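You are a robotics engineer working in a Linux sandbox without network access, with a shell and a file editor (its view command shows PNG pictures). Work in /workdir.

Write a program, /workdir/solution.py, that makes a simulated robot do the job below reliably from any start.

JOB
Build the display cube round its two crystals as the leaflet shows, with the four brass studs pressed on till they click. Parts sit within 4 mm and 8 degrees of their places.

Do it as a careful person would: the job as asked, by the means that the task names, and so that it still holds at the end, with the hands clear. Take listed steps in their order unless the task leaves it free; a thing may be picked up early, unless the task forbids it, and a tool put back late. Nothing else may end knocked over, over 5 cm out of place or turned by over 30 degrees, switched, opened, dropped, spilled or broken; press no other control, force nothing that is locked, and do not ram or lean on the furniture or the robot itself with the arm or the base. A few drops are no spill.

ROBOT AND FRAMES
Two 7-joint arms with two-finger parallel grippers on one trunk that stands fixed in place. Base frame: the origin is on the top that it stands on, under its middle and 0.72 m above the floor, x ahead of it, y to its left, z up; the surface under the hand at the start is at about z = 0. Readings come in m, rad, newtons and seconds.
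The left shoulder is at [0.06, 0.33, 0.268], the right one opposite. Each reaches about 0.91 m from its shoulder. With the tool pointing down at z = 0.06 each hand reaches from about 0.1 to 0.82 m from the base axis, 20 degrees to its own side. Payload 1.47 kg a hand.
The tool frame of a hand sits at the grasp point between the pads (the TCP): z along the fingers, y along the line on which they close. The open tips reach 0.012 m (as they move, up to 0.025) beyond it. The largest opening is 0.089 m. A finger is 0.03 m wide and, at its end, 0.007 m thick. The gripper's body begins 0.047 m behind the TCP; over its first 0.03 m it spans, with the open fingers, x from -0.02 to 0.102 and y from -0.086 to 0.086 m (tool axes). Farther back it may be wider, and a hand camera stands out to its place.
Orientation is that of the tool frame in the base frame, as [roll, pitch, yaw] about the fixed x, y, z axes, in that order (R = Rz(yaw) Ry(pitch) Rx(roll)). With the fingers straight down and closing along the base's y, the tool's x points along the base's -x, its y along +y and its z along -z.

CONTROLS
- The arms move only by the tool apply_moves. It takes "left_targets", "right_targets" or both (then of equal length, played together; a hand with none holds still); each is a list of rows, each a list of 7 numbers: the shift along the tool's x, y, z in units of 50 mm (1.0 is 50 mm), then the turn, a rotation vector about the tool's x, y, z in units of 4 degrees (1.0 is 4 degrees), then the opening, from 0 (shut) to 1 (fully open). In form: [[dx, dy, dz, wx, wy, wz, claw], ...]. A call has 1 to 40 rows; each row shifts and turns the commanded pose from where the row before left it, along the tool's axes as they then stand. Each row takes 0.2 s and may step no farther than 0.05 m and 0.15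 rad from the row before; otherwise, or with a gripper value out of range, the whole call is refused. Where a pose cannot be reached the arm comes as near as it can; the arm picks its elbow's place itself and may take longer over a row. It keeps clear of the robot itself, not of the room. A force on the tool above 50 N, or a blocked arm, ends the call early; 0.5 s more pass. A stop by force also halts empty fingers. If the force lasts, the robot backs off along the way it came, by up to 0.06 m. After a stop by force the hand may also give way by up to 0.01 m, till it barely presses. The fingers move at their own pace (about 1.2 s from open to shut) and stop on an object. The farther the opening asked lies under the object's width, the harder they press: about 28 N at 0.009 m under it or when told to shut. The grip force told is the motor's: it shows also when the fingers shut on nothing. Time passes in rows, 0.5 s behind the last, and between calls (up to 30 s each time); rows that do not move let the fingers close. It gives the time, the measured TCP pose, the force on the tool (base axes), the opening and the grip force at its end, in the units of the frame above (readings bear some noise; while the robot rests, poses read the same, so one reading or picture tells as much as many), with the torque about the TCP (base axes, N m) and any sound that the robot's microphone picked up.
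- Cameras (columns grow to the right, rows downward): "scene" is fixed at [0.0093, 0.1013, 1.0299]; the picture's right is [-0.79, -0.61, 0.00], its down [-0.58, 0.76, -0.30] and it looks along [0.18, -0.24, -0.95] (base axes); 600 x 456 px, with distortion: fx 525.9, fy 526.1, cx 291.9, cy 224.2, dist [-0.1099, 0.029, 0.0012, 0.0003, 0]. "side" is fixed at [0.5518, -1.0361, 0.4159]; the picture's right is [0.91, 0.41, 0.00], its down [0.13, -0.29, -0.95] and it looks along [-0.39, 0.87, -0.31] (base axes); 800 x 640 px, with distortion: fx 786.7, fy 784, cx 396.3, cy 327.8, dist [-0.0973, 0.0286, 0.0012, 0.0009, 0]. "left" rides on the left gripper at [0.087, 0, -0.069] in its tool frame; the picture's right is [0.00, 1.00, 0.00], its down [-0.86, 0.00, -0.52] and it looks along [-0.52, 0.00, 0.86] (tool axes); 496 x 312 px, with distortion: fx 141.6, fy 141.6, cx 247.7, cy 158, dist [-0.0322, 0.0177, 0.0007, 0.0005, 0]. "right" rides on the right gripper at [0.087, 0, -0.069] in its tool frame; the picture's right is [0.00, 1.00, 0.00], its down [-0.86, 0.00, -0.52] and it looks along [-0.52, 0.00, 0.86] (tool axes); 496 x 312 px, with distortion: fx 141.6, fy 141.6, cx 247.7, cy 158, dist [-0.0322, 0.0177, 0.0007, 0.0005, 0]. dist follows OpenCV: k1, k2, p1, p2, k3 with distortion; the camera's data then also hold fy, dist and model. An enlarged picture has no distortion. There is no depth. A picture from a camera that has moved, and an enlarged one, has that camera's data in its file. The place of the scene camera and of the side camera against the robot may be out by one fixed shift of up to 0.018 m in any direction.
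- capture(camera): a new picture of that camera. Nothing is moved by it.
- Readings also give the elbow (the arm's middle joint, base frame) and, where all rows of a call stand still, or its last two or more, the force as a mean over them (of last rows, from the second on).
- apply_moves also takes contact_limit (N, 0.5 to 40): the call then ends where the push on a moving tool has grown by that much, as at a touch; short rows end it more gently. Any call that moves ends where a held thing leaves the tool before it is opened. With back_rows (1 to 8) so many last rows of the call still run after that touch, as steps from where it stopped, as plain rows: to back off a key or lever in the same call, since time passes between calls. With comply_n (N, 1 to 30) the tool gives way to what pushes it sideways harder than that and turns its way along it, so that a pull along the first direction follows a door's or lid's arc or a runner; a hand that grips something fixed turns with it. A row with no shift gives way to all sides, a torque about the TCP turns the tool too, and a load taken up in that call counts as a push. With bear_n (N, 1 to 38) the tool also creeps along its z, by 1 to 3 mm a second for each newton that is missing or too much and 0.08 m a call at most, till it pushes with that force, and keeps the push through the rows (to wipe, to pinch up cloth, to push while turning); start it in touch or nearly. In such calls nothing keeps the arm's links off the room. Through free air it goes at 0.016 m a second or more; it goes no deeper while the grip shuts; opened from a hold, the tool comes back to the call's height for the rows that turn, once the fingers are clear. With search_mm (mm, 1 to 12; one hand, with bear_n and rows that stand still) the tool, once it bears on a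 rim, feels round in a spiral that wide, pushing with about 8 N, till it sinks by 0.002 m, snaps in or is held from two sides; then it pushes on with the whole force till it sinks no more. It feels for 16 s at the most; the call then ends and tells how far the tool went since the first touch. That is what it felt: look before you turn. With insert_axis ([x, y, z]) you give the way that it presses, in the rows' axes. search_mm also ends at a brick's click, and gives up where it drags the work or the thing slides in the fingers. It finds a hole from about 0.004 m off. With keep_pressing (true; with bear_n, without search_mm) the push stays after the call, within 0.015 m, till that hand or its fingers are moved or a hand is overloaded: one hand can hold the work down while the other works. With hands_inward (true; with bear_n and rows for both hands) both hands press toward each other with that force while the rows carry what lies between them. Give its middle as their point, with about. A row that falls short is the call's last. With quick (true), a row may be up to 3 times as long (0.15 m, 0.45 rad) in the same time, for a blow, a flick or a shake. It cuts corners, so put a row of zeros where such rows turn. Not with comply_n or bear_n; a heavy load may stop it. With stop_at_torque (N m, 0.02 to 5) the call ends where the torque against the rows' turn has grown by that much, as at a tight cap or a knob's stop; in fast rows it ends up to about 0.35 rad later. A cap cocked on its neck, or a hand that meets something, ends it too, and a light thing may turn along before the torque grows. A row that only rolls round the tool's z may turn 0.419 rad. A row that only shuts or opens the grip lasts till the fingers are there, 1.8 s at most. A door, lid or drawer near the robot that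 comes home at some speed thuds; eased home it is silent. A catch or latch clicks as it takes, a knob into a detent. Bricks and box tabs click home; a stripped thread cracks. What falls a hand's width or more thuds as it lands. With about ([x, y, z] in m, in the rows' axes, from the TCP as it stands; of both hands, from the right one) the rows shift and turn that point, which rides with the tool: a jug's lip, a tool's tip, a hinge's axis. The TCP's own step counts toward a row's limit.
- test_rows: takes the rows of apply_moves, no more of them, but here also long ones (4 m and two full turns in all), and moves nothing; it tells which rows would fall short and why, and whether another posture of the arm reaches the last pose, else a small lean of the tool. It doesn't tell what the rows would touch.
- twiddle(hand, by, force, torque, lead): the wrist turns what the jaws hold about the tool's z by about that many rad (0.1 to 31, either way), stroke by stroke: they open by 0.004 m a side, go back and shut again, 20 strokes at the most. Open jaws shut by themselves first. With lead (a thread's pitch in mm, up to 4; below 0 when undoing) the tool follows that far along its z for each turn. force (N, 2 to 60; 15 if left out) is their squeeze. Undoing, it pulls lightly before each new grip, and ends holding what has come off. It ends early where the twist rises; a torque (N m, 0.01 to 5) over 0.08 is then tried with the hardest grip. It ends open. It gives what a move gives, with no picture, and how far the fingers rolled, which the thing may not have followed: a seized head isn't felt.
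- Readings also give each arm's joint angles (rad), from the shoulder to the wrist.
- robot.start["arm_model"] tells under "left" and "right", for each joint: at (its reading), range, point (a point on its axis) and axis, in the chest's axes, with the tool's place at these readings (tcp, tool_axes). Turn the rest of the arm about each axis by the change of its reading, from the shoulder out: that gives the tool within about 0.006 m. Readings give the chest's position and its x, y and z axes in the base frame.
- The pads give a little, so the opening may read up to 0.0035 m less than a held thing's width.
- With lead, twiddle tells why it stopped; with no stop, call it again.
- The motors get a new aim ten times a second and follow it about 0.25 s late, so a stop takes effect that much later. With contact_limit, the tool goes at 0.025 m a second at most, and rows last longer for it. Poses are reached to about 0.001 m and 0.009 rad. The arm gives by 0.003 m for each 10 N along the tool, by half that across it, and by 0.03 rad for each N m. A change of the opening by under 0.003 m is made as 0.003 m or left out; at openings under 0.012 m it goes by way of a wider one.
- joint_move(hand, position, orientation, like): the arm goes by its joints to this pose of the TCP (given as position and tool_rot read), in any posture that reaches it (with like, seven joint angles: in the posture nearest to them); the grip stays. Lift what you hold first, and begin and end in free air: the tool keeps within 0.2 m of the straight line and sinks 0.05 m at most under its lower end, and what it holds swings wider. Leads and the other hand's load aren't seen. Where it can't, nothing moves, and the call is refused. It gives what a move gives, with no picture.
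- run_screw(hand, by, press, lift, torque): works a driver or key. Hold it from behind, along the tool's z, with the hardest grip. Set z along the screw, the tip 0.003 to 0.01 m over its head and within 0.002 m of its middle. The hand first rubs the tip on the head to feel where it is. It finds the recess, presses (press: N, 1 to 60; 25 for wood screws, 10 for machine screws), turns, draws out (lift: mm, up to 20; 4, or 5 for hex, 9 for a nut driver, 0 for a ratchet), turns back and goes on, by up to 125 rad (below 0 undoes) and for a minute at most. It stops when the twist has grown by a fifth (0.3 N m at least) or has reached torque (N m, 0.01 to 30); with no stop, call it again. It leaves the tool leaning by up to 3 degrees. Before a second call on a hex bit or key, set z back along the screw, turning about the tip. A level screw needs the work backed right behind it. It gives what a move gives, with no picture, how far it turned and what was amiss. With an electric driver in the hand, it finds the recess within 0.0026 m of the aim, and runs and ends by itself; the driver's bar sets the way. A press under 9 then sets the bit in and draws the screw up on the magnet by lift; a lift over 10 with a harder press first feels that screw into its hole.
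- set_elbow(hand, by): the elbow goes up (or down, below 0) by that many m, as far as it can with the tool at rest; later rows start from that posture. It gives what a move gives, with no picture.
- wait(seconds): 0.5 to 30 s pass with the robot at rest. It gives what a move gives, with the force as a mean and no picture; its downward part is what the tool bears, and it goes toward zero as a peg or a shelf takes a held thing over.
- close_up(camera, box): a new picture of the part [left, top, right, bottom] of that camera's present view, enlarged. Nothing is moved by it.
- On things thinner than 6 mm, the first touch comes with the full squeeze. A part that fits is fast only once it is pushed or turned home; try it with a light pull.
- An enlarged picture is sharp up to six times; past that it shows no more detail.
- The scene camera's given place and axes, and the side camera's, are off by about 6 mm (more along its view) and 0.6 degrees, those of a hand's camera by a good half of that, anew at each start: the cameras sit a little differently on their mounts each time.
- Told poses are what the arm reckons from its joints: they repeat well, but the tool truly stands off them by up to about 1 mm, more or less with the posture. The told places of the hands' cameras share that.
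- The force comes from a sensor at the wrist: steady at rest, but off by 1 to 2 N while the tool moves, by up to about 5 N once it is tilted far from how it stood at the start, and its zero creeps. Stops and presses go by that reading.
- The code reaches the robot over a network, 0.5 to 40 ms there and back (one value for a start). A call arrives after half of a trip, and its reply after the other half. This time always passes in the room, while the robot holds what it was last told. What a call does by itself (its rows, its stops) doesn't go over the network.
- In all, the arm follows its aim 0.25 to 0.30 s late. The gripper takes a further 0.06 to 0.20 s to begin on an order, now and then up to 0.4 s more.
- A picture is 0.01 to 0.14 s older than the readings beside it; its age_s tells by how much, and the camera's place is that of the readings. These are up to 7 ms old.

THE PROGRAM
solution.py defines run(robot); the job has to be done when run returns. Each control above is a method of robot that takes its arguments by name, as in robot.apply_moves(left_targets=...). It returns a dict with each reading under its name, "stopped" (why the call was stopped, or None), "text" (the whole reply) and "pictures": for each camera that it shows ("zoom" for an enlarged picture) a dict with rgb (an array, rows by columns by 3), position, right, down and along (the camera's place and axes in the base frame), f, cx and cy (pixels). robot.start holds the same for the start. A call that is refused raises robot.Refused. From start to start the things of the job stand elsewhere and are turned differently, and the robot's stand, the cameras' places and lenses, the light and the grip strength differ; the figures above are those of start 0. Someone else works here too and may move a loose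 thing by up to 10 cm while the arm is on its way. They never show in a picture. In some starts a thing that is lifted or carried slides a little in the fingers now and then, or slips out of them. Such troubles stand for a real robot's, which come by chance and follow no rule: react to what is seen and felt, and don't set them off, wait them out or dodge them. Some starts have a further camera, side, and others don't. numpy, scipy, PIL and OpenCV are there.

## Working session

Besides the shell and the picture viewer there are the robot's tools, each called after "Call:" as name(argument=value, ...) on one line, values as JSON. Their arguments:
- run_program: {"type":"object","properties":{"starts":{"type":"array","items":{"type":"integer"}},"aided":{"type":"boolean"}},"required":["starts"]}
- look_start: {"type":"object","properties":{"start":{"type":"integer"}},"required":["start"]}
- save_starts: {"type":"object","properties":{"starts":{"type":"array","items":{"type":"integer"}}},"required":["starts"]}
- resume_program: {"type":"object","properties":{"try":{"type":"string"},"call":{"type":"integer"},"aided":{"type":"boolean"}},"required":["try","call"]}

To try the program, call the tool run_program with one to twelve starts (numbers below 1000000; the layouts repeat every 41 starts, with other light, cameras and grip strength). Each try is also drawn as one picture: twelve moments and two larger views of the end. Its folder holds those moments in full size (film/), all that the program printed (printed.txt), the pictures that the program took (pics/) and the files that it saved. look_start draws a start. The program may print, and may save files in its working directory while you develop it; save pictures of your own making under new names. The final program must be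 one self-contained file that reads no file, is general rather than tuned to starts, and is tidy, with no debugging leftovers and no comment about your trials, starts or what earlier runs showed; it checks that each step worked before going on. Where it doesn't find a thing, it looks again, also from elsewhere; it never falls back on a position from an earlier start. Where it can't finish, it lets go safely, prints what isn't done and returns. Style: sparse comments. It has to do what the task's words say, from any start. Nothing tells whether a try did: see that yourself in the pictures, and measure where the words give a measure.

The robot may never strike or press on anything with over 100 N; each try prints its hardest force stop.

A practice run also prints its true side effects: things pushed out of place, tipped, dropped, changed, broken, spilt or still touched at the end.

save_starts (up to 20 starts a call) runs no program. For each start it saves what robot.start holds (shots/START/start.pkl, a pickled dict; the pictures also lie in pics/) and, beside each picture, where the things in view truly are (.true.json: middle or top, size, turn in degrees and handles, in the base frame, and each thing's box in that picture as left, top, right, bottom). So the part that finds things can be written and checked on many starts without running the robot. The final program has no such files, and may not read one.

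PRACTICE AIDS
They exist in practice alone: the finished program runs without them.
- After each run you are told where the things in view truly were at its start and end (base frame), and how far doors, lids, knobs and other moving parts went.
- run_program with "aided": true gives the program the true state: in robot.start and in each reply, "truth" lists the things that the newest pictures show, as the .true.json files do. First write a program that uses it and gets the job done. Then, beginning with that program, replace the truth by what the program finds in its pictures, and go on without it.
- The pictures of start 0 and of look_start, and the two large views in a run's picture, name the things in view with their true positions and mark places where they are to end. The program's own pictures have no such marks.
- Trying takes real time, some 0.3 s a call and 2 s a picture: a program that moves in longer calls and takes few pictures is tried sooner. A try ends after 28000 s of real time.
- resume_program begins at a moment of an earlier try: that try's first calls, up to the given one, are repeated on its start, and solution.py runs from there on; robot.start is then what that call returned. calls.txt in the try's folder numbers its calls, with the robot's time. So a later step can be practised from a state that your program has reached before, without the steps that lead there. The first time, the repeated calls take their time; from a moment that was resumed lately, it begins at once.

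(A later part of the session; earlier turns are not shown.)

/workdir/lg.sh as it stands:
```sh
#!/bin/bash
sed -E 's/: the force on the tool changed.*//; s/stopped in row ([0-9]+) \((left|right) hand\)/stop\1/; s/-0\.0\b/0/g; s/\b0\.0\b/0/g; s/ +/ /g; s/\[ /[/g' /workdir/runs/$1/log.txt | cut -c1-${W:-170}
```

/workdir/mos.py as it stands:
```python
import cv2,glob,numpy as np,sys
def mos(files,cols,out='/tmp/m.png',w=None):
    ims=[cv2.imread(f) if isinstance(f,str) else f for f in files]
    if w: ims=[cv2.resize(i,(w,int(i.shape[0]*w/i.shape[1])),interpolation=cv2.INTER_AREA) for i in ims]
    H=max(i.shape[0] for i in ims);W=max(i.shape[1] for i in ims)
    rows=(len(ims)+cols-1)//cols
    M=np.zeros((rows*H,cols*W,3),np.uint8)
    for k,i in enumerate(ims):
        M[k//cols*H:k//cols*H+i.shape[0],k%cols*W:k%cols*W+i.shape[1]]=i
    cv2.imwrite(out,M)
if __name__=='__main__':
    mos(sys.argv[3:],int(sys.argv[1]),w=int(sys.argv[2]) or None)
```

Call:
run_program(starts=[1,4,17,24], aided=true)

```text
start 1: the program ran to its end; ended at 850 s after 600 calls; force stops 0; side effects: none; picture: runs/026_start1/film.png
truly, at the start (base frame, m): cube plinth middle [0.211, 0.047, 0.02], turned 6.0 degrees; tall crystal middle [0.354, -0.08, 0.035], turned -35.0 degrees; squat crystal middle [0.137, 0.206, 0.022], turned 0.0 degrees; mirror pane middle [0.385, 0.391, 0.066], turned -85.0 degrees; side pane middle [0.232, 0.418, 0.065], turned -85.0 degrees; side pane middle [0.238, 0.339, 0.065], turned -85.0 degrees; chrome clip middle [0.304, 0.239, 0.015], turned 113.0 degrees; chrome clip middle [0.438, 0.033, 0.015], turned -45.0 degrees; chrome clip middle [0.214, -0.216, 0.015], turned 163.0 degrees; chrome clip middle [0.114, -0.167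, 0.015], turned -81.0 degrees; top pane middle [0.431, -0.267, 0.014], turned 108.0 degrees; brass stud middle [0.378, 0.185, 0.008], turned 163.0 degrees; brass stud middle [0.219, -0.062, 0.008], turned 34.0 degrees; brass stud middle [0.356, 0.043, 0.008], turned -12.0 degrees; brass stud middle [0.072, 0.018, 0.008], turned -73.0 degrees; pane holder middle [0.285, 0.383, 0.014], turned -85.0 degrees
truly, at the end (base frame, m): cube plinth middle [0.211, 0.046, 0.02], turned 7.0 degrees; tall crystal middle [0.18, 0.035, 0.053], turned 60.0 degrees; squat crystal middle [0.243, 0.041, 0.04], turned 36.0 degrees; mirror pane middle [0.204, 0.101, 0.074], turned -173.0 degrees; side pane middle [0.289, 0.055, 0.073], turned -173.0 degrees; side pane middle [0.134, 0.037, 0.073], turned -173.0 degrees; chrome clip middle [0.13, 0.069, 0.133], turned -173.0 degrees; chrome clip middle [0.285, 0.087, 0.133], turned 6.0 degrees; chrome clip middle [0.138, 0.006, 0.133], turned 7.0 degrees; chrome clip middle [0.292, 0.023, 0.133], turned 7.0 degrees; top pane middle [0.212, 0.046, 0.148], turned -173.0 degrees; brass stud middle [0.138, 0.006, 0.147], turned 110.0 degrees; brass stud middle [0.13, 0.069, 0.147], turned 71.0 degrees; brass stud middle [0.285, 0.087, 0.147], turned -6.0 degrees; brass stud middle [0.072, 0.018, 0.008], turned -73.0 degrees; short branch middle [0.232, -0.668, 0.037], turned 90.0 degrees
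stopped: no hand can take the stud
not done: stud

start 4: the program ran to its end; ended at 1021 s after 712 calls; force stops 0; side effects: none; picture: runs/026_start4/film.png
truly, at the start (base frame, m): cube plinth middle [0.266, 0.317, 0.02], turned -80.0 degrees; tall crystal middle [0.436, 0.268, 0.035], turned -169.0 degrees; squat crystal middle [0.426, 0.439, 0.022], turned 134.0 degrees; mirror pane middle [0.337, 0.575, 0.066], turned -84.0 degrees; side pane middle [0.183, 0.599, 0.065], turned -84.0 degrees; side pane middle [0.192, 0.519, 0.065], turned -84.0 degrees; chrome clip middle [0.146, 0.259, 0.015], turned 180.0 degrees; chrome clip middle [0.105, 0.075, 0.015], turned -62.0 degrees; chrome clip middle [0.364, 0.16, 0.015], turned -157.0 degrees; chrome clip middle [0.22, 0.062, 0.015], turned -44.0 degrees; top pane middle [0.365, 0.018, 0.014], turned 0.0 degrees; brass stud middle [0.437, 0.321, 0.008], turned 0.0 degrees; brass stud middle [0.23, -0.083, 0.008], turned -96.0 degrees; brass stud middle [0.258, 0.124, 0.008], turned 61.0 degrees; brass stud middle [0.105, 0.204, 0.008], turned -76.0 degrees; display cube leaflet middle [0.582, 0.303, 0.133], turned -90.0 degrees
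truly, at the end (base frame, m): cube plinth middle [0.266, 0.317, 0.02], turned -80.0 degrees; tall crystal middle [0.254, 0.346, 0.053], turned -78.0 degrees; squat crystal middle [0.264, 0.284, 0.04], turned 179.0 degrees; mirror pane middle [0.321, 0.327, 0.074], turned 100.0 degrees; side pane middle [0.28, 0.24, 0.073], turned -80.0 degrees; side pane middle [0.252, 0.394, 0.073], turned -80.0 degrees; chrome clip middle [0.22, 0.388, 0.133], turned -80.0 degrees; chrome clip middle [0.311, 0.246, 0.133], turned -79.0 degrees; chrome clip middle [0.283, 0.399, 0.133], turned -80.0 degrees; chrome clip middle [0.248, 0.235, 0.133], turned 101.0 degrees; top pane middle [0.264, 0.318, 0.148], turned 101.0 degrees; brass stud middle [0.248, 0.235, 0.147], turned 100.0 degrees; brass stud middle [0.283, 0.399, 0.147], turned 34.0 degrees; brass stud middle [0.22, 0.388, 0.147], turned 132.0 degrees; brass stud middle [0.311, 0.246, 0.147], turned 57.0 degrees; short branch middle [0.232, -0.552, 0.037], turned -90.0 degrees
the cube is built

start 17: the program ran to its end; ended at 82 s after 92 calls; force stops 0; side effects: none; picture: runs/026_start17/film.png
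truly, at the start (base frame, m): cube plinth middle [0.312, 0.0, 0.02], turned -90.0 degrees; tall crystal middle [0.177, -0.018, 0.035], turned 166.0 degrees; squat crystal middle [0.429, -0.005, 0.022], turned -116.0 degrees; mirror pane middle [0.384, 0.237, 0.066], turned -87.0 degrees; side pane middle [0.233, 0.269, 0.065], turned -87.0 degrees; side pane middle [0.237, 0.189, 0.065], turned -87.0 degrees; chrome clip middle [0.306, -0.265, 0.015], turned -40.0 degrees; chrome clip middle [0.174, -0.105, 0.015], turned 33.0 degrees; chrome clip middle [0.32, -0.205, 0.015], turned 65.0 degrees; chrome clip middle [0.203, -0.262, 0.015], turned 130.0 degrees; top pane middle [0.492, -0.292, 0.014], turned 75.0 degrees; brass stud middle [0.16, 0.069, 0.008], turned 135.0 degrees; brass stud middle [0.126, -0.094, 0.008], turned -72.0 degrees; brass stud middle [0.088, -0.26, 0.008], turned 86.0 degrees; brass stud middle [0.339, -0.155, 0.008], turned -74.0 degrees; display cube leaflet middle [0.588, 0.045, 0.133], turned -91.0 degrees
truly, at the end (base frame, m): cube plinth middle [0.312, 0.0, 0.02], turned -90.0 degrees; tall crystal middle [0.177, -0.018, 0.035], turned 166.0 degrees; squat crystal middle [0.429, -0.005, 0.022], turned -116.0 degrees; mirror pane middle [0.384, 0.237, 0.066], turned -87.0 degrees; side pane middle [0.233, 0.269, 0.065], turned -87.0 degrees; side pane middle [0.237, 0.189, 0.065], turned -87.0 degrees; chrome clip middle [0.306, -0.265, 0.015], turned -40.0 degrees; chrome clip middle [0.174, -0.105, 0.015], turned 33.0 degrees; chrome clip middle [0.32, -0.205, 0.015], turned 65.0 degrees; chrome clip middle [0.203, -0.262, 0.015], turned 130.0 degrees; top pane middle [0.492, -0.292, 0.014], turned 75.0 degrees; brass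 stud middle [0.16, 0.069, 0.008], turned 135.0 degrees; brass stud middle [0.126, -0.094, 0.008], turned -72.0 degrees; brass stud middle [0.088, -0.26, 0.008], turned 86.0 degrees; brass stud middle [0.339, -0.155, 0.008], turned -74.0 degrees; short branch middle [0.232, -0.768, 0.037], turned 90.0 degrees
stopped: can't find the stud
not done: tall crystal, squat crystal, mirror, side pane, side pane, clip, clip, clip, clip, top pane, stud, stud, stud, stud

start 24: the program ran to its end; ended at 1106 s after 733 calls; force stops 0; side effects: none; picture: runs/026_start24/film.png
truly, at the start (base frame, m): cube plinth middle [0.22, 0.204, 0.02], turned 87.0 degrees; tall crystal middle [0.35, 0.244, 0.035], turned -25.0 degrees; squat crystal middle [0.377, 0.317, 0.022], turned -59.0 degrees; mirror pane middle [0.353, 0.494, 0.066], turned -87.0 degrees; side pane middle [0.201, 0.527, 0.065], turned -87.0 degrees; side pane middle [0.205, 0.447, 0.065], turned -87.0 degrees; chrome clip middle [0.239, 0.028, 0.015], turned 63.0 degrees; chrome clip middle [0.374, -0.207, 0.015], turned -36.0 degrees; chrome clip middle [0.292, -0.079, 0.015], turned -119.0 degrees; chrome clip middle [0.114, 0.119, 0.015], turned 110.0 degrees; top pane middle [0.378, 0.001, 0.014], turned -88.0 degrees; brass stud middle [0.447, 0.279, 0.008], turned -16.0 degrees; brass stud middle [0.146, 0.024, 0.008], turned 156.0 degrees; brass stud middle [0.208, -0.033, 0.008], turned 39.0 degrees; brass stud middle [0.524, -0.032, 0.008], turned -75.0 degrees; pane holder middle [0.253, 0.489, 0.014], turned -87.0 degrees
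truly, at the end (base frame, m): cube plinth middle [0.22, 0.204, 0.02], turned 87.0 degrees; tall crystal middle [0.227, 0.172, 0.053], turned 33.0 degrees; squat crystal middle [0.229, 0.235, 0.04], turned -31.0 degrees; mirror pane middle [0.164, 0.208, 0.074], turned 87.0 degrees; side pane middle [0.224, 0.282, 0.073], turned -93.0 degrees; side pane middle [0.216, 0.127, 0.073], turned -93.0 degrees; chrome clip middle [0.184, 0.128, 0.133], turned 87.0 degrees; chrome clip middle [0.247, 0.125, 0.133], turned 87.0 degrees; chrome clip middle [0.256, 0.281, 0.133], turned 88.0 degrees; chrome clip middle [0.193, 0.284, 0.133], turned -93.0 degrees; top pane middle [0.221, 0.205, 0.148], turned -93.0 degrees; brass stud middle [0.447, 0.279, 0.008], turned -16.0 degrees; brass stud middle [0.184, 0.128, 0.147], turned 165.0 degrees; brass stud middle [0.208, -0.033, 0.008], turned 39.0 degrees; brass stud middle [0.524, -0.032, 0.008], turned -75.0 degrees; short branch middle [0.232, -0.652, 0.037], turned -90.0 degrees
stopped: can't find the stud
not done: stud, stud, stud
```

```bash
cd /workdir; for s in 1 4 24; do echo "== $s"; W=150 ./lg.sh 026_start$s | grep -E "^pick (mirror|side)|felt|MISSED|LOST|TROUBLE|REFUSED|SWING|DROP| foot" | head -48; done; echo; W=250 ./lg.sh 026_start17
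```

```text
== 1
pick mirror 0 left -0.25 0.005 0.016 [] 175.0
 felt [0.0195 0.0195] 0 TRUE[-0.9 -0.8 -2.8] t0
 foot [-1.0 0.3 0 | 0 0 0] 0.74 TRUE[0.2 -2. -2.7] t0
 MISSED [-0.1766 0.0224 -0.0084] -0.0013000000000000002
 foot [-0.4 -0.1 0 | 0 0 0] 1.0 TRUE[0.3 -1.1 -2.6] t0
 MISSED [0.0316 0.097 -0.1197] -0.0025
 foot [0.2 0.2 0 | 0 0 0] 0.87 TRUE[0.3 -1.1 -2.7] t0
 MISSED [0.007 -0.0257 -0.0109] -0.0037
 foot [-0.1 -0.2 0 | 0 0 0] 1.0 TRUE[0.3 -1.1 -2.3] t0
 MISSED [-0.3899 0.0421 0.023 ] -0.0025000000000000005
 felt [0.0227 0.022 ] 0.4 TRUE[0.2 -1. -2.2] t0
 foot [0.1 0 0 | 0 0 0] 0.74 TRUE[0.2 -1.3 -2.5] t0
pick side pane 0 left 0.5 0.005 0.016 [] 305.6
 felt [0.0218 0.0218] 0 TRUE[-0.3 0.8 0.4] t0
 foot [-0.9 0.2 0 | 0 0 0] 0.73 TRUE[1.1 -0.1 0.3] t0
 MISSED [-0.1088 -0.0589 -0.0259] -0.0013000000000000002
 foot [-0.5 0 0 | 0 0 0] 0.82 TRUE[1.5 -0.2 0.3] t0
pick side pane 0 left 0.5 0.005 0.016 [] 407.8
 felt [0.0218 0.0214] 0.3 TRUE[-0. 0.9 -0.4] t0
 foot [-1.0 0.3 0 | 0 0 0] 0.85 TRUE[0.7 0. 0.2] t0
 MISSED [-0.2268 -0.0055 -0.0029] -0.0013000000000000002
 foot [-0.3 0.3 0 | 0 0 0] 0.73 TRUE[1.3 -0.1 -0.6] t0
 MISSED [0.0459 -0.0253 -0.1263] -0.0025
 foot [0.1 -0.1 0 | 0 0 0] 0.68 TRUE[1.6 -0.3 -0.3] t1
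== 4
pick mirror 0 left 0 0.005 0.016 [] 163.3
REFUSED it found no way there; nothing moved [-0.857 -0.059 1.211 1.923 0.056 1.499 -0.096] [-1.0127 0.0648 1.9013 1.7341 0.1065 1.6512 -0.6382]
REFUSED it found no way there; nothing moved [-0.494 -0.087 1.285 1.733 0.227 1.67 -0.754] [-1.1183 0.2034 2.545 1.5432 0.1453 1.806 -1.1719]
SWING OFF None [-1.1183 0.2034 2.545 1.5432 0.1453 1.806 -1.1719] [-0.003 -0.367 0.967 1.511 0.548 1.965 -1.55 ]
 felt [0.0196 0.0194] 0.1 TRUE[-0.4 -1.6 -2. ] t0
 foot [0.3 -2.2 0 | 0 0 0] 0.65 TRUE[-0.5 -0. -1.7] t0
 MISSED [0.1044 0.0023 -0.01 ] 0.0013000000000000002
 foot [0.5 0.4 0 | 0 0 0] 0.61 TRUE[-0.8 -0.4 -1.9] t0
 MISSED [0.0491 0.0043 0.01 ] 0.00010000000000000026
 foot [0.1 -0.2 0 | 0 0 0] 0.81 TRUE[-0.2 0.2 -2.1] t0
 MISSED [0.2234 -0.0036 -0.0124] -0.0010999999999999996
 foot [0 0 0 | 0 0 0] 0.69 TRUE[-1. -0.1 -2.1] t0
pick side pane 0 left -0.25 0.005 0.016 [] 279.0
 felt [0.0219 0.0219] 0 TRUE[0.2 -2.1 0.3] t0
 foot [-0.5 -2.8 0 | 0 0 0] 1.0 TRUE[0.2 0.4 -0.1] t0
 MISSED [-0.1242 -0.004 0.0019] -0.0013000000000000002
 foot [0 0.5 0 | 0 0 0] 0.94 TRUE[0.1 0.3 -0.3] t0
pick side pane 0 left -0.25 0.005 0.016 [] 350.4
 felt [0.022 0.0218] 0.2 TRUE[-0. -2. -0.1] t0
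 foot [0.1 -1.9 0 | 0 0 0] 1.0 TRUE[0.2 -0.1 -0.2] t0
 MISSED [0.1607 -0.1149 0.0455] 0.0013000000000000002
 foot [-0.2 -0.2 0 | 0 0 0] 0.94 TRUE[0.6 0.8 0.3] t0
 MISSED [0.118 0.0159 -0.0222] 0.00010000000000000026
 foot [-0.2 0.2 0 | 0 0 0] 0.86 TRUE[0. 0.3 0.2] t0
 MISSED [0.1597 -0.0296 -0.0006] -0.0010999999999999996
 foot [0.4 0 0 | 0 0 0] 0.97 TRUE[0.6 -0.1 -0.3] t0
LOST the stud is not where it was
== 24
pick mirror 0 left -0.65 0.005 0.009 [] 168.7
SWING OFF None [0.049 -0.2308 -0.1329 1.8741 0.0235 0.6745 0.0083] [0.042 -0.227 -0.124 1.873 0.023 0.674 0.012]
 felt [0.02 0.02] 0 TRUE[-0. -3.5 -2. ] t0
 foot [0.6 -4.3 0 | 0 0 0] 0.9 TRUE[-0.9 0.7 -2.2] t0
 MISSED [0.2907 0.0573 0.0154] 0.0013000000000000002
 felt [0.0221 0.022 ] 0.1 TRUE[-0.7 0.6 -2.1] t0
 foot [0.5 -0.6 0 | 0 0 0] 1.0 TRUE[-1.1 0.9 -1.6] t0
pick side pane 0 left 0.5 0.005 0.016 [] 273.9
 felt [0.0221 0.0223] -0.2 TRUE[0.6 -0.9 0.3] t0
 foot [-1.3 0 0 | 0 0 0] 0.64 TRUE[1.2 -1.3 0.2] t0
 MISSED [0.1449 0.0127 -0.0194] 0.0013000000000000002
 foot [-0.4 0 0 | 0 0 0] 0.68 TRUE[1.4 -1.7 -0.3] t0
 MISSED [0.0981 -0.0315 -0.0305] 0.00010000000000000026
 foot [0.1 -0.2 0 | 0 0 0] 0.77 TRUE[1.9 -1.7 -0. ] t0
 MISSED [0.0746 -0.0179 -0.0168] -0.0010999999999999996
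 foot [0 0.2 0 | 0 0 0] 0.77 TRUE[2.1 -1.4 0.5] t0
pick side pane 0 left 0.5 0.005 0.016 [] 373.4
 felt [0.0221 0.0221] 0 TRUE[1.4 -1.3 -0.3] t0
 foot [-0.4 0.3 0 | 0 0 0] 0.82 TRUE[1.9 -1.8 0.1] t0
 MISSED [0.1661 -0.0354 -0.0213] 0.0013000000000000002
 foot [0 -0.1 0 | 0 0 0] 0.77 TRUE[1.9 -1.4 0.6] t0
 MISSED [0.0444 0.0305 -0.014 ] 0.00010000000000000026
 foot [0 -0.2 0 | 0 0 0] 0.77 TRUE[1.7 -1.4 0.2] t1
LOST the clip is not where it was
SWING OFF None [1.0072 -1.0456 -0.0576 2.272 -0.9314 1.4301 1.7186] [1.089 -0.541 -0.054 1.866 2.196 -1.421 -1.3 ]
REFUSED it found no way there; nothing moved [1.094 0.976 0.03 1.018 -0.12 0.965 -2.695] [1.135 0.6964 0.0962 1.1102 0.1301 1.4016 1.2273]
REFUSED it found no way there; nothing moved [1.094 0.976 0.03 1.018 -0.12 0.965 -2.695] [1.135 0.6964 0.0962 1.1102 0.1301 1.4016 1.2273]
REFUSED it found no way there; nothing moved [1.094 0.976 0.03 1.018 -0.12 0.965 -2.695] [1.135 0.6964 0.0962 1.1102 0.1301 1.4016 1.2273]
REFUSED it found no way there; nothing moved [1.094 0.976 0.03 1.018 -0.12 0.965 -2.695] [1.135 0.6964 0.0962 1.1102 0.1301 1.4016 1.2273]
TROUBLE the right arm finds no way
REFUSED it found no way there; nothing moved [1.094 0.976 0.03 1.018 -0.12 0.965 -2.695] [0.8601 0.761 0.5738 1.1085 -0.1912 1.4076 1.385 ]
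REFUSED it found no way there; nothing moved [1.094 0.976 0.03 1.018 -0.12 0.965 -2.695] [0.8601 0.761 0.5738 1.1085 -0.1912 1.4076 1.385 ]
REFUSED it found no way there; nothing moved [1.094 0.976 0.03 1.018 -0.12 0.965 -2.695] [0.8601 0.761 0.5738 1.1085 -0.1912 1.4076 1.385 ]
REFUSED it found no way there; nothing moved [1.094 0.976 0.03 1.018 -0.12 0.965 -2.695] [0.8601 0.761 0.5738 1.1085 -0.1912 1.4076 1.385 ]
TROUBLE the right arm finds no way
REFUSED it found no way there; nothing moved [1.094 0.976 0.03 1.018 -0.12 0.965 -2.695] [1.4157 0.7263 -0.3822 1.0961 0.4363 1.4543 1.0832]
REFUSED it found no way there; nothing moved [1.094 0.976 0.03 1.018 -0.12 0.965 -2.695] [1.4157 0.7263 -0.3822 1.0961 0.4363 1.4543 1.0832]
REFUSED it found no way there; nothing moved [1.094 0.976 0.03 1.018 -0.12 0.965 -2.695] [1.4157 0.7263 -0.3822 1.0961 0.4363 1.4543 1.0832]
REFUSED it found no way there; nothing moved [1.094 0.976 0.03 1.018 -0.12 0.965 -2.695] [1.4157 0.7263 -0.3822 1.0961 0.4363 1.4543 1.0832]
TROUBLE the right arm finds no way
LOST the top pane is not where it was
LOST the stud is not where it was

outlook left [346.2 -32.4 379.6 | -165.4 -0.1 87.9] 7 364 3.6
outlook left [350.9 96.9 379.1 | -165.3 -0.1 88.0] 8 222 8.9
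outlook right [228.2 -25.8 380.4 | -165.4 0 -91.8] 9 132 16.5
outlook left [354.3 228.8 379.6 | -165.3 0.2 -2.0] 5 100 27.9
outlook right [102.3 -150.9 379.7 | -164.9 0 -91.8] 6 87 34.4
outlook right [334.2 -421.5 380.0 | -165.4 0 178.1] 2 67 43.0
outlook left [239.4 363.4 379.0 | -165.3 0.2 -2.1] 5 63 47.7
outlook right [344.0 -161.2 380.1 | -165.2 -0.3 178.1] 5 53 54.0
outlook left [111.3 108.3 379.1 | -165.5 0.1 -91.9] 7 50 62.0
```

```bash
cd /workdir; for s in 1 4 24; do echo "== $s"; W=150 ./lg.sh 026_start$s | awk '/^pick/{p=($2=="mirror"||$2=="side")} p&&/^ at /{a=$0} p&&/MISSED/{print a,$0} p&&/measure (mirror|side)/{print a; print $0}' | sed -E 's/\| [^]]*\]/]/g; s/0\.00[45][0-9]? //; s/(0\.[0-9]{4})[0-9]+/\1/g'; done; W=170 ./lg.sh 026_start24 | grep -A12 "LOST the clip" | head -20;  W=170 ./lg.sh 026_start24 | tail -42 | grep -v REFUSED
```

```text
== 1
 at [-0.2 1.9 20.5 ] [-4.3 0. 2.5]  MISSED [-0.1766 0.0224 -0.0084] -0.0013
 at [-0.2 1.5 18.3 ] [0.1 0.1 -0.9]  MISSED [0.0316 0.097 -0.1197] -0.0025
 at [-0.3 2.4 20.9 ] [-2.2 -0.2 1.7]  MISSED [0.007 -0.0257 -0.0109] -0.0037
 at [-0.2 3.8 22.4 ] [-1.1 0.8 3.2]  MISSED [-0.3899 0.0421 0.023 ] -0.0025
 at [-0.3 0.9 2.0 ] [0.6 -0.5 2.1] 0.0052
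 measure mirror [0.9 55.8 18.1 ] 0.92 TRUE[0.8 -1.8 -0.1] t0
 at [0.1 1.6 20.2 ] [-0.9 4.2 3.1]  MISSED [-0.1088 -0.0589 -0.0259] -0.0013
 at [-0.1 1.0 8.7 ] [-0.7 0.9 -0.8] 0.0048
 measure side pane [-78.2 -0.9 18.0 ] 0.84 TRUE[0.8 -0.2 0.5] t0
 at [-0.4 1.1 20.3 ] [-0.7 3.3 3. ]  MISSED [-0.2268 -0.0055 -0.0029] -0.0013
 at [0 1.1 13.8 ] [-1.3 1.9 -1.2]  MISSED [0.0459 -0.0253 -0.1263] -0.0025
 at [0.5 0.4 11.3 ] [-0.4 0.4 -0.9] 0.0048
 measure side pane [77.7 0.3 18.0 ] 0.91 TRUE[1.8 -0. 0.5] t0
== 4
 at [0.2 -1.8 22.1 ] [-0.1 0.3 0.2]  MISSED [0.1044 0.0023 -0.01 ] 0.0013
 at [0.6 -1.4 21.9 ] [-0.4 0. -0.2]  MISSED [0.0491 0.0043 0.01 ] 0.0001
 at [-0.3 0.4 20.2 ] [0.6 -3.4 2.6]  MISSED [0.2234 -0.0036 -0.0124] -0.0010
 at [0.1 0.8 2.4 ] [1.2 0. 2.5] 0.0053
 measure mirror [0.7 55.6 18.2 ] 0.95 TRUE[-0.8 0.2 -0.2] t0
 at [-0.1 -2.8 20.9 ] [2.9 0.5 1.8]  MISSED [-0.1242 -0.004 0.0019] -0.0013
 at [0.2 -1.2 6.7 ] [3.6 1.5 0.6] 0.005
 measure side pane [-78.0 -1.2 18.0 ] 0.8 TRUE[0.3 1.6 0.5] t0
 at [-0.3 3.2 21.5 ] [0.8 0.7 2.9]  MISSED [0.1607 -0.1149 0.0455] 0.0013
 at [-0.5 1.9 21.7 ] [0.9 0.1 2.5]  MISSED [0.118 0.0159 -0.0222] 0.0001
 at [0 0.1 19.7 ] [-2.4 -0.2 2.6]  MISSED [0.1597 -0.0296 -0.0006] -0.0010
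 at [0 -0.3 0 ] [1.1 0.5 2.7] 0.005
 measure side pane [78.4 -0.7 18.0 ] 0.8 TRUE[0.4 0.5 0.5] t0
== 24
 at [-0.1 1.4 20.7 ] [0.7 3.2 2.8]  MISSED [0.2907 0.0573 0.0154] 0.0013
 at [0.3 -0.3 2.4 ] [-2.2 -1.7 -0.8] 0.0052
 measure mirror [0.2 55.9 18.1 ] 0.92 TRUE[-1.1 1. -0.1] t0
 at [-0.1 -3.3 21.6 ] [-0.6 -0.2 3.3]  MISSED [0.1449 0.0127 -0.0194] 0.0013
 at [0.2 -0.7 20.4 ] [2.4 0.8 1.7]  MISSED [0.0981 -0.0315 -0.0305] 0.0001
 at [-1.0 -0.2 19.1 ] [1. -0.1 1.5]  MISSED [0.0746 -0.0179 -0.0168] -0.0010
 at [-0.8 0.9 0 ] [1.2 1.8 2.7] 0.0052
 measure side pane [-77.5 -0.4 18.0 ] 0.94 TRUE[1.4 -1.6 0.5] t0
 at [0.3 -2.7 21.9 ] [-0.4 -0.5 3.4]  MISSED [0.1661 -0.0354 -0.0213] 0.0013
 at [0.1 0.2 16.4 ] [3.9 -0.2 0. ]  MISSED [0.0444 0.0305 -0.014 ] 0.0001
 at [-0.3 0.4 0.2 ] [1.5 -0.3 2.4] 0.0048
 measure side pane [78.4 -0.2 18.0 ] 0.97 TRUE[1.2 -1.3 0.5] t0
LOST the clip is not where it was
 TRUTH clip [((0.114, 0.119, 0.015), 0), ((0.183, 0.128, 0.133), 0), ((0.247, 0.125, 0.133), 0), ((0.402, 0.326, 0.015), 0)]
 examine clip [(0, np.float64(0.01)), (90, np.float64(0.01)), (90, np.float64(0.01))] [309.0 -77.8 0 | 0 0 -88.7] OLD[0.8 -18.1 -0. ] t0
SWING OFF None [1.0072 -1.0456 -0.0576 2.272 -0.9314 1.4301 1.7186] [1.089 -0.541 -0.054 1.866 2.196 -1.421 -1.3 ]
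outlook left [114.1 137.4 384.3 | -165.0 0.1 -86.0] 5 0 675.9
 guess 0.68 0 [115.5 118.6 0 | 0 0 109.1] TRUE[0.9 1.3 -0. ] t0
 examine clip [(0, np.float64(0.39)), (90, np.float64(0.12)), (90, np.float64(0.16))] [114.6 118.2 0 | 0 0 110.0] TRUE[1. 0.3 0. ] t0
pick clip 0 right -0.2 0.0132 0.009 relay [] 685.1
 sight clip [115.1 119.6 0 | 0 0 111.3] off [1.2 -0.9 0 | 0 0 1.3] 0.76 0.69 TRUE[-0.2 1.3 0. ] t0
 gap 0.0132 [0.3 -0.1 1.1] [0.5 -0.3 0.2 | -0.2 0.1 -0.1] None
 grip [0 -0.9 0 | 0 0 0] 0.71 TRUE[-0.3 1.2 0. ] t0
 lifted 0.0132 [-0.3 0. 0.2] None
 load 0 0.77 0.0132 TRUE[0.4 0.1 -0.1] t0
 measure top pane [0.2 -1.8 135.3 | 0.1 -0.1 -0.6] 0.79 TRUE[-0.8 0.9 -0.8] t0
pick stud 0 right 0.2 0.016 0.009 [] 915.4
 sight stud [147.1 24.3 0 | 0 0 0] off [-5.6 -9.2 0 | 0 0 0] 0.59 0.74 TRUE[-1.1 -0.3 0. ] t0
pick stud 0 right 0.2 0.016 0.009 [] 932.3
 sight stud [147.1 24.1 0 | 0 0 0] off [0 -0.2 0 | 0 0 0] 0.65 0.78 TRUE[-1.1 -0.1 0. ] t0
 gap 0.0155 [0.1 0.2 0.8] [-0.6 0 0.5 | 0.1 -0.3 0] None
 grip [-1.0 0.1 0 | 0 0 0] 0.85 TRUE[0.4 0.8 0. ] t0
 lifted 0.0155 [0.3 0. 0.1] None
 measure plinth [0.1 0.6 0 | 0 0 0] 0.66 TRUE[-1.9 -0.6 0. ] t0
 load 0 0.8 0.0155 TRUE[0.6 0.9 -0.1] t0
 load 0 0.78 0.0155 TRUE[1.1 0.8 -0.5] t0
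 measure clip [-78.8 31.3 118.0 | -0.3 -0.2 0.3] 0.74 TRUE[-0.6 1.7 -0. ] t0
 at [0.2 -0.2 1.7 | 0.2 -0.1 0.1] [0. -0.3 0.8] 0.0155
 at [0.2 -0.2 1.7 | 0.2 -0.1 0.1] [0. -0.3 0.8] 0.0155
 at [-0.3 0.5 1.4 | -0.2 -0.2 0.1] [-0.4 0.2 7.8] 0.0155
 at [-0.3 0.5 1.4 | -0.2 -0.2 0.1] [-0.4 0.2 7.8] 0.0155
 at [-0.3 0.5 1.4 | -0.2 -0.2 0.1] [-0.4 0.2 7.8] 0.0155
 at [-0.3 0.5 1.4 | -0.2 -0.2 0.1] [-0.4 0.2 7.8] 0.0155
 measure stud [-79.7 31.7 138.7 | 0 -0.2 60.3] 0.82 TRUE[0.6 -0.1 2.3] t0
 touch [-0.3 -0.3 -0.1 | 0 0.1 0] [0.2 0.3 1.6]
 press 7 [-0.1 -0.1 0.5 | 0 -0.1 -0.1] [-0.6 0. 7.8]
 heard: snap
 press 13 [-0.3 -0.3 1.5 | -0.1 -0.1 -0.2] [-1.2 -0.1 13.1]
 measure stud [-79.4 31.2 138.6 | 0.2 -0.3 60.3] 0.77 TRUE[0.9 0.4 0.4] t0
pick stud 0 right -0.2 0.016 0.009 [] 976.1
 sight stud [145.3 22.0 0 | 0 0 0] off [3.0 4.0 0 | 0 0 0] 0 0 OLD[1.7 1. 0. ] t0
LOST the stud is not where it was
 TRUTH stud [((0.184, 0.128, 0.147), 0), ((0.208, -0.033, 0.008), 0), ((0.447, 0.279, 0.008), 0), ((0.524, -0.032, 0.008), 0)]
 examine stud [(0, np.float64(0)), (49, np.float64(0)), (90, np.float64(0)), (118, np.float64(0)), (180, np.float64(0))] [139.8 32.9 0 | 0 0 0] OLD[7.2 -9.9 0. ] t0
outlook left [357.7 23.0 383.9 | -165.2 0.4 93.5] 3 17 1013.4
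outlook left [349.5 153.7 384.0 | -165.1 0.3 93.7] 7 9 1016.1
outlook right [259.3 -242.1 378.7 | -165.5 -0.7 4.3] 3 7 1024.0
 guess 0.53 90 [443.9 281.7 0 | 0 0 65.9] TRUE[-1.2 -3.9 0. ] t0
 examine stud [(0, np.float64(0.27)), (49, np.float64(0.18)), (90, np.float64(0.15)), (118, np.float64(0.16)), (180, np.float64(0.08))] [446.1 278.6 0 | 0 0 65.9] TRUE[0.
 guess 0.45 0 [523.7 -29.2 0 | 0 0 0] TRUE[0.3 -2.8 0. ] t0
 examine stud [(0, np.float64(0.29)), (49, np.float64(0.17)), (90, np.float64(0.18)), (118, np.float64(0.19)), (180, np.float64(0.13))] [523.3 -31.2 0 | 0 0 0] TRUE[0.7 -
outlook left [237.7 16.0 384.3 | -165.2 0.2 93.8] 4 5 1061.6
outlook left [230.1 144.3 383.8 | -165.1 0.1 93.7] 5 5 1064.6
outlook left [340.6 282.8 384.0 | -165.1 0.3 93.7] 8 5 1072.3
outlook right [114.0 139.6 378.5 | -165.8 -0.6 3.9] 3 4 1082.6
outlook right [248.1 -110.6 378.8 | -165.5 -0.3 94.4] 1 3 1088.5
outlook right [-8.3 132.2 378.3 | -165.7 -0.1 94.4] 5 2 1092.0
```

```bash
cd /workdir; W=900 ./lg.sh 026_start24 | grep -E "^(outlook|surveyed|reviewed|mount|bias)" | head -12 | sed "s/np.float64//g; s/' *)/)/g; s/('//g; s/', '/ /g; s/ t0//g"; cd runs/026_start17; ls pics | grep -v json | tr '\n' ' '; python /workdir/mos.py 3 600 $(ls pics/*_left.png pics/*_right.png pics/*_scene.png | head -12)
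```

```text
outlook right [356.6 29.3 381.0 | -165.5 0.1 93.0] 6 430 3.4
outlook left [330.1 548.4 380.3 | -165.6 0.1 92.9] 5 242 8.0
surveyed le ) pl TRUE[4. -2.2 -0. ]) to TRUE[4.6 -0.5 0.5]) ra TRUE[3.1 -2.1 0. ]) mi TRUE[-1.9 -3.5 0. ]) si TRUE[2.3 -1.9 0.5]) si TRUE[2.4 -2.3 0.5]) ta TRUE[-2.5 -6.1 -0. ]) sq TRUE[2. 2.8 0.5]) st TRUE[2.1 5.9 0. ]) cl TRUE[4.8 -5.2 -0. ]) cl TRUE[-12.8 -2. 0. ]) st TRUE[3.7 6. 0. ]) cl TRUE[-11.1 -0.8 0. ]) cl TRUE[6.1 1.2 -0. ]) st TRUE[-5.9 -11.4 0. ]) st TRUE[-6.6 -9.5 0. ])
mount [0.392 -1.738 -1.2956 2.8674 -3.8994 2.0822 2.8774 1.5967 -1.8845 -0.2455 6.7157 -4.8216] 0.3291221147047124 0.8548342082422338
bias [0. 0. -1.8846] [220.2 204.2 0 | 0 0 86.9]
mount [2.1193 0.149 0.3922 -4.5614 6.0517 -6.7829 -4.0057 -0.1005 1.7431 -8.2678 6.4513 6.9976] 0.2738239631202351 0.8054575003530396
bias [-0.294 -1.3462 1.7431] [220.2 204.2 0 | 0 0 87.5]
reviewed le ) pl TRUE[-0.2 0.2 0. ]) to TRUE[4.6 -0.5 0.5]) ra TRUE[3.1 -2.1 0. ]) mi TRUE[-1.9 -3.5 0. ]) si TRUE[2.3 -1.9 0.5]) si TRUE[2.4 -2.3 0.5]) ta TRUE[-2.5 -6.1 -0. ]) sq TRUE[2. 2.8 0.5]) st TRUE[2.1 5.9 0. ]) cl TRUE[4.8 -5.2 -0. ]) cl TRUE[-12.8 -2. 0. ]) st TRUE[3.7 6. 0. ]) cl TRUE[-11.1 -0.8 0. ]) cl TRUE[6.1 1.2 -0. ]) st TRUE[-5.9 -11.4 0. ]) st TRUE[-6.6 -9.5 0. ])
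outlook left [114.1 137.4 384.3 | -165.0 0.1 -86.0] 5 0 675.9
outlook left [342.6 280.3 384.1 | -165.2 0.3 -176.2] 2 5 882.1
outlook left [357.7 23.0 383.9 | -165.2 0.4 93.5] 3 17 1013.4
outlook left [349.5 153.7 384.0 | -165.1 0.3 93.7] 7 9 1016.1
000_left.png 000_right.png 000_scene.png 000_side.png 002_left.png 003_zoom.png 004_zoom.png 005_zoom.png 006_zoom.png 007_zoom.png 008_zoom.png 009_zoom.png 012_left.png 013_zoom.png 014_zoom.png 015_zoom.png 016_zoom.png 017_zoom.png 018_zoom.png 019_zoom.png 020_zoom.png 024_right.png 025_zoom.png 026_zoom.png 027_zoom.png 028_zoom.png 029_zoom.png 030_zoom.png 031_zoom.png 032_zoom.png 033_zoom.png 037_left.png 038_zoom.png 039_zoom.png 040_zoom.png 041_zoom.png 042_zoom.png 047_right.png 048_zoom.png 049_zoom.png 050_zoom.png 051_zoom.png 052_zoom.png 053_zoom.png 059_right.png 060_zoom.png 061_zoom.png 064_left.png 065_zoom.png 066_zoom.png 067_zoom.png 068_zoom.png 069_zoom.png 073_right.png 074_zoom.png 075_zoom.png 076_zoom.png 077_zoom.png 078_zoom.png 083_left.png 084_zoom.png 085_zoom.png 086_zoom.png 087_zoom.png 088_zoom.png 089_zoom.png 090_zoom.png 
```

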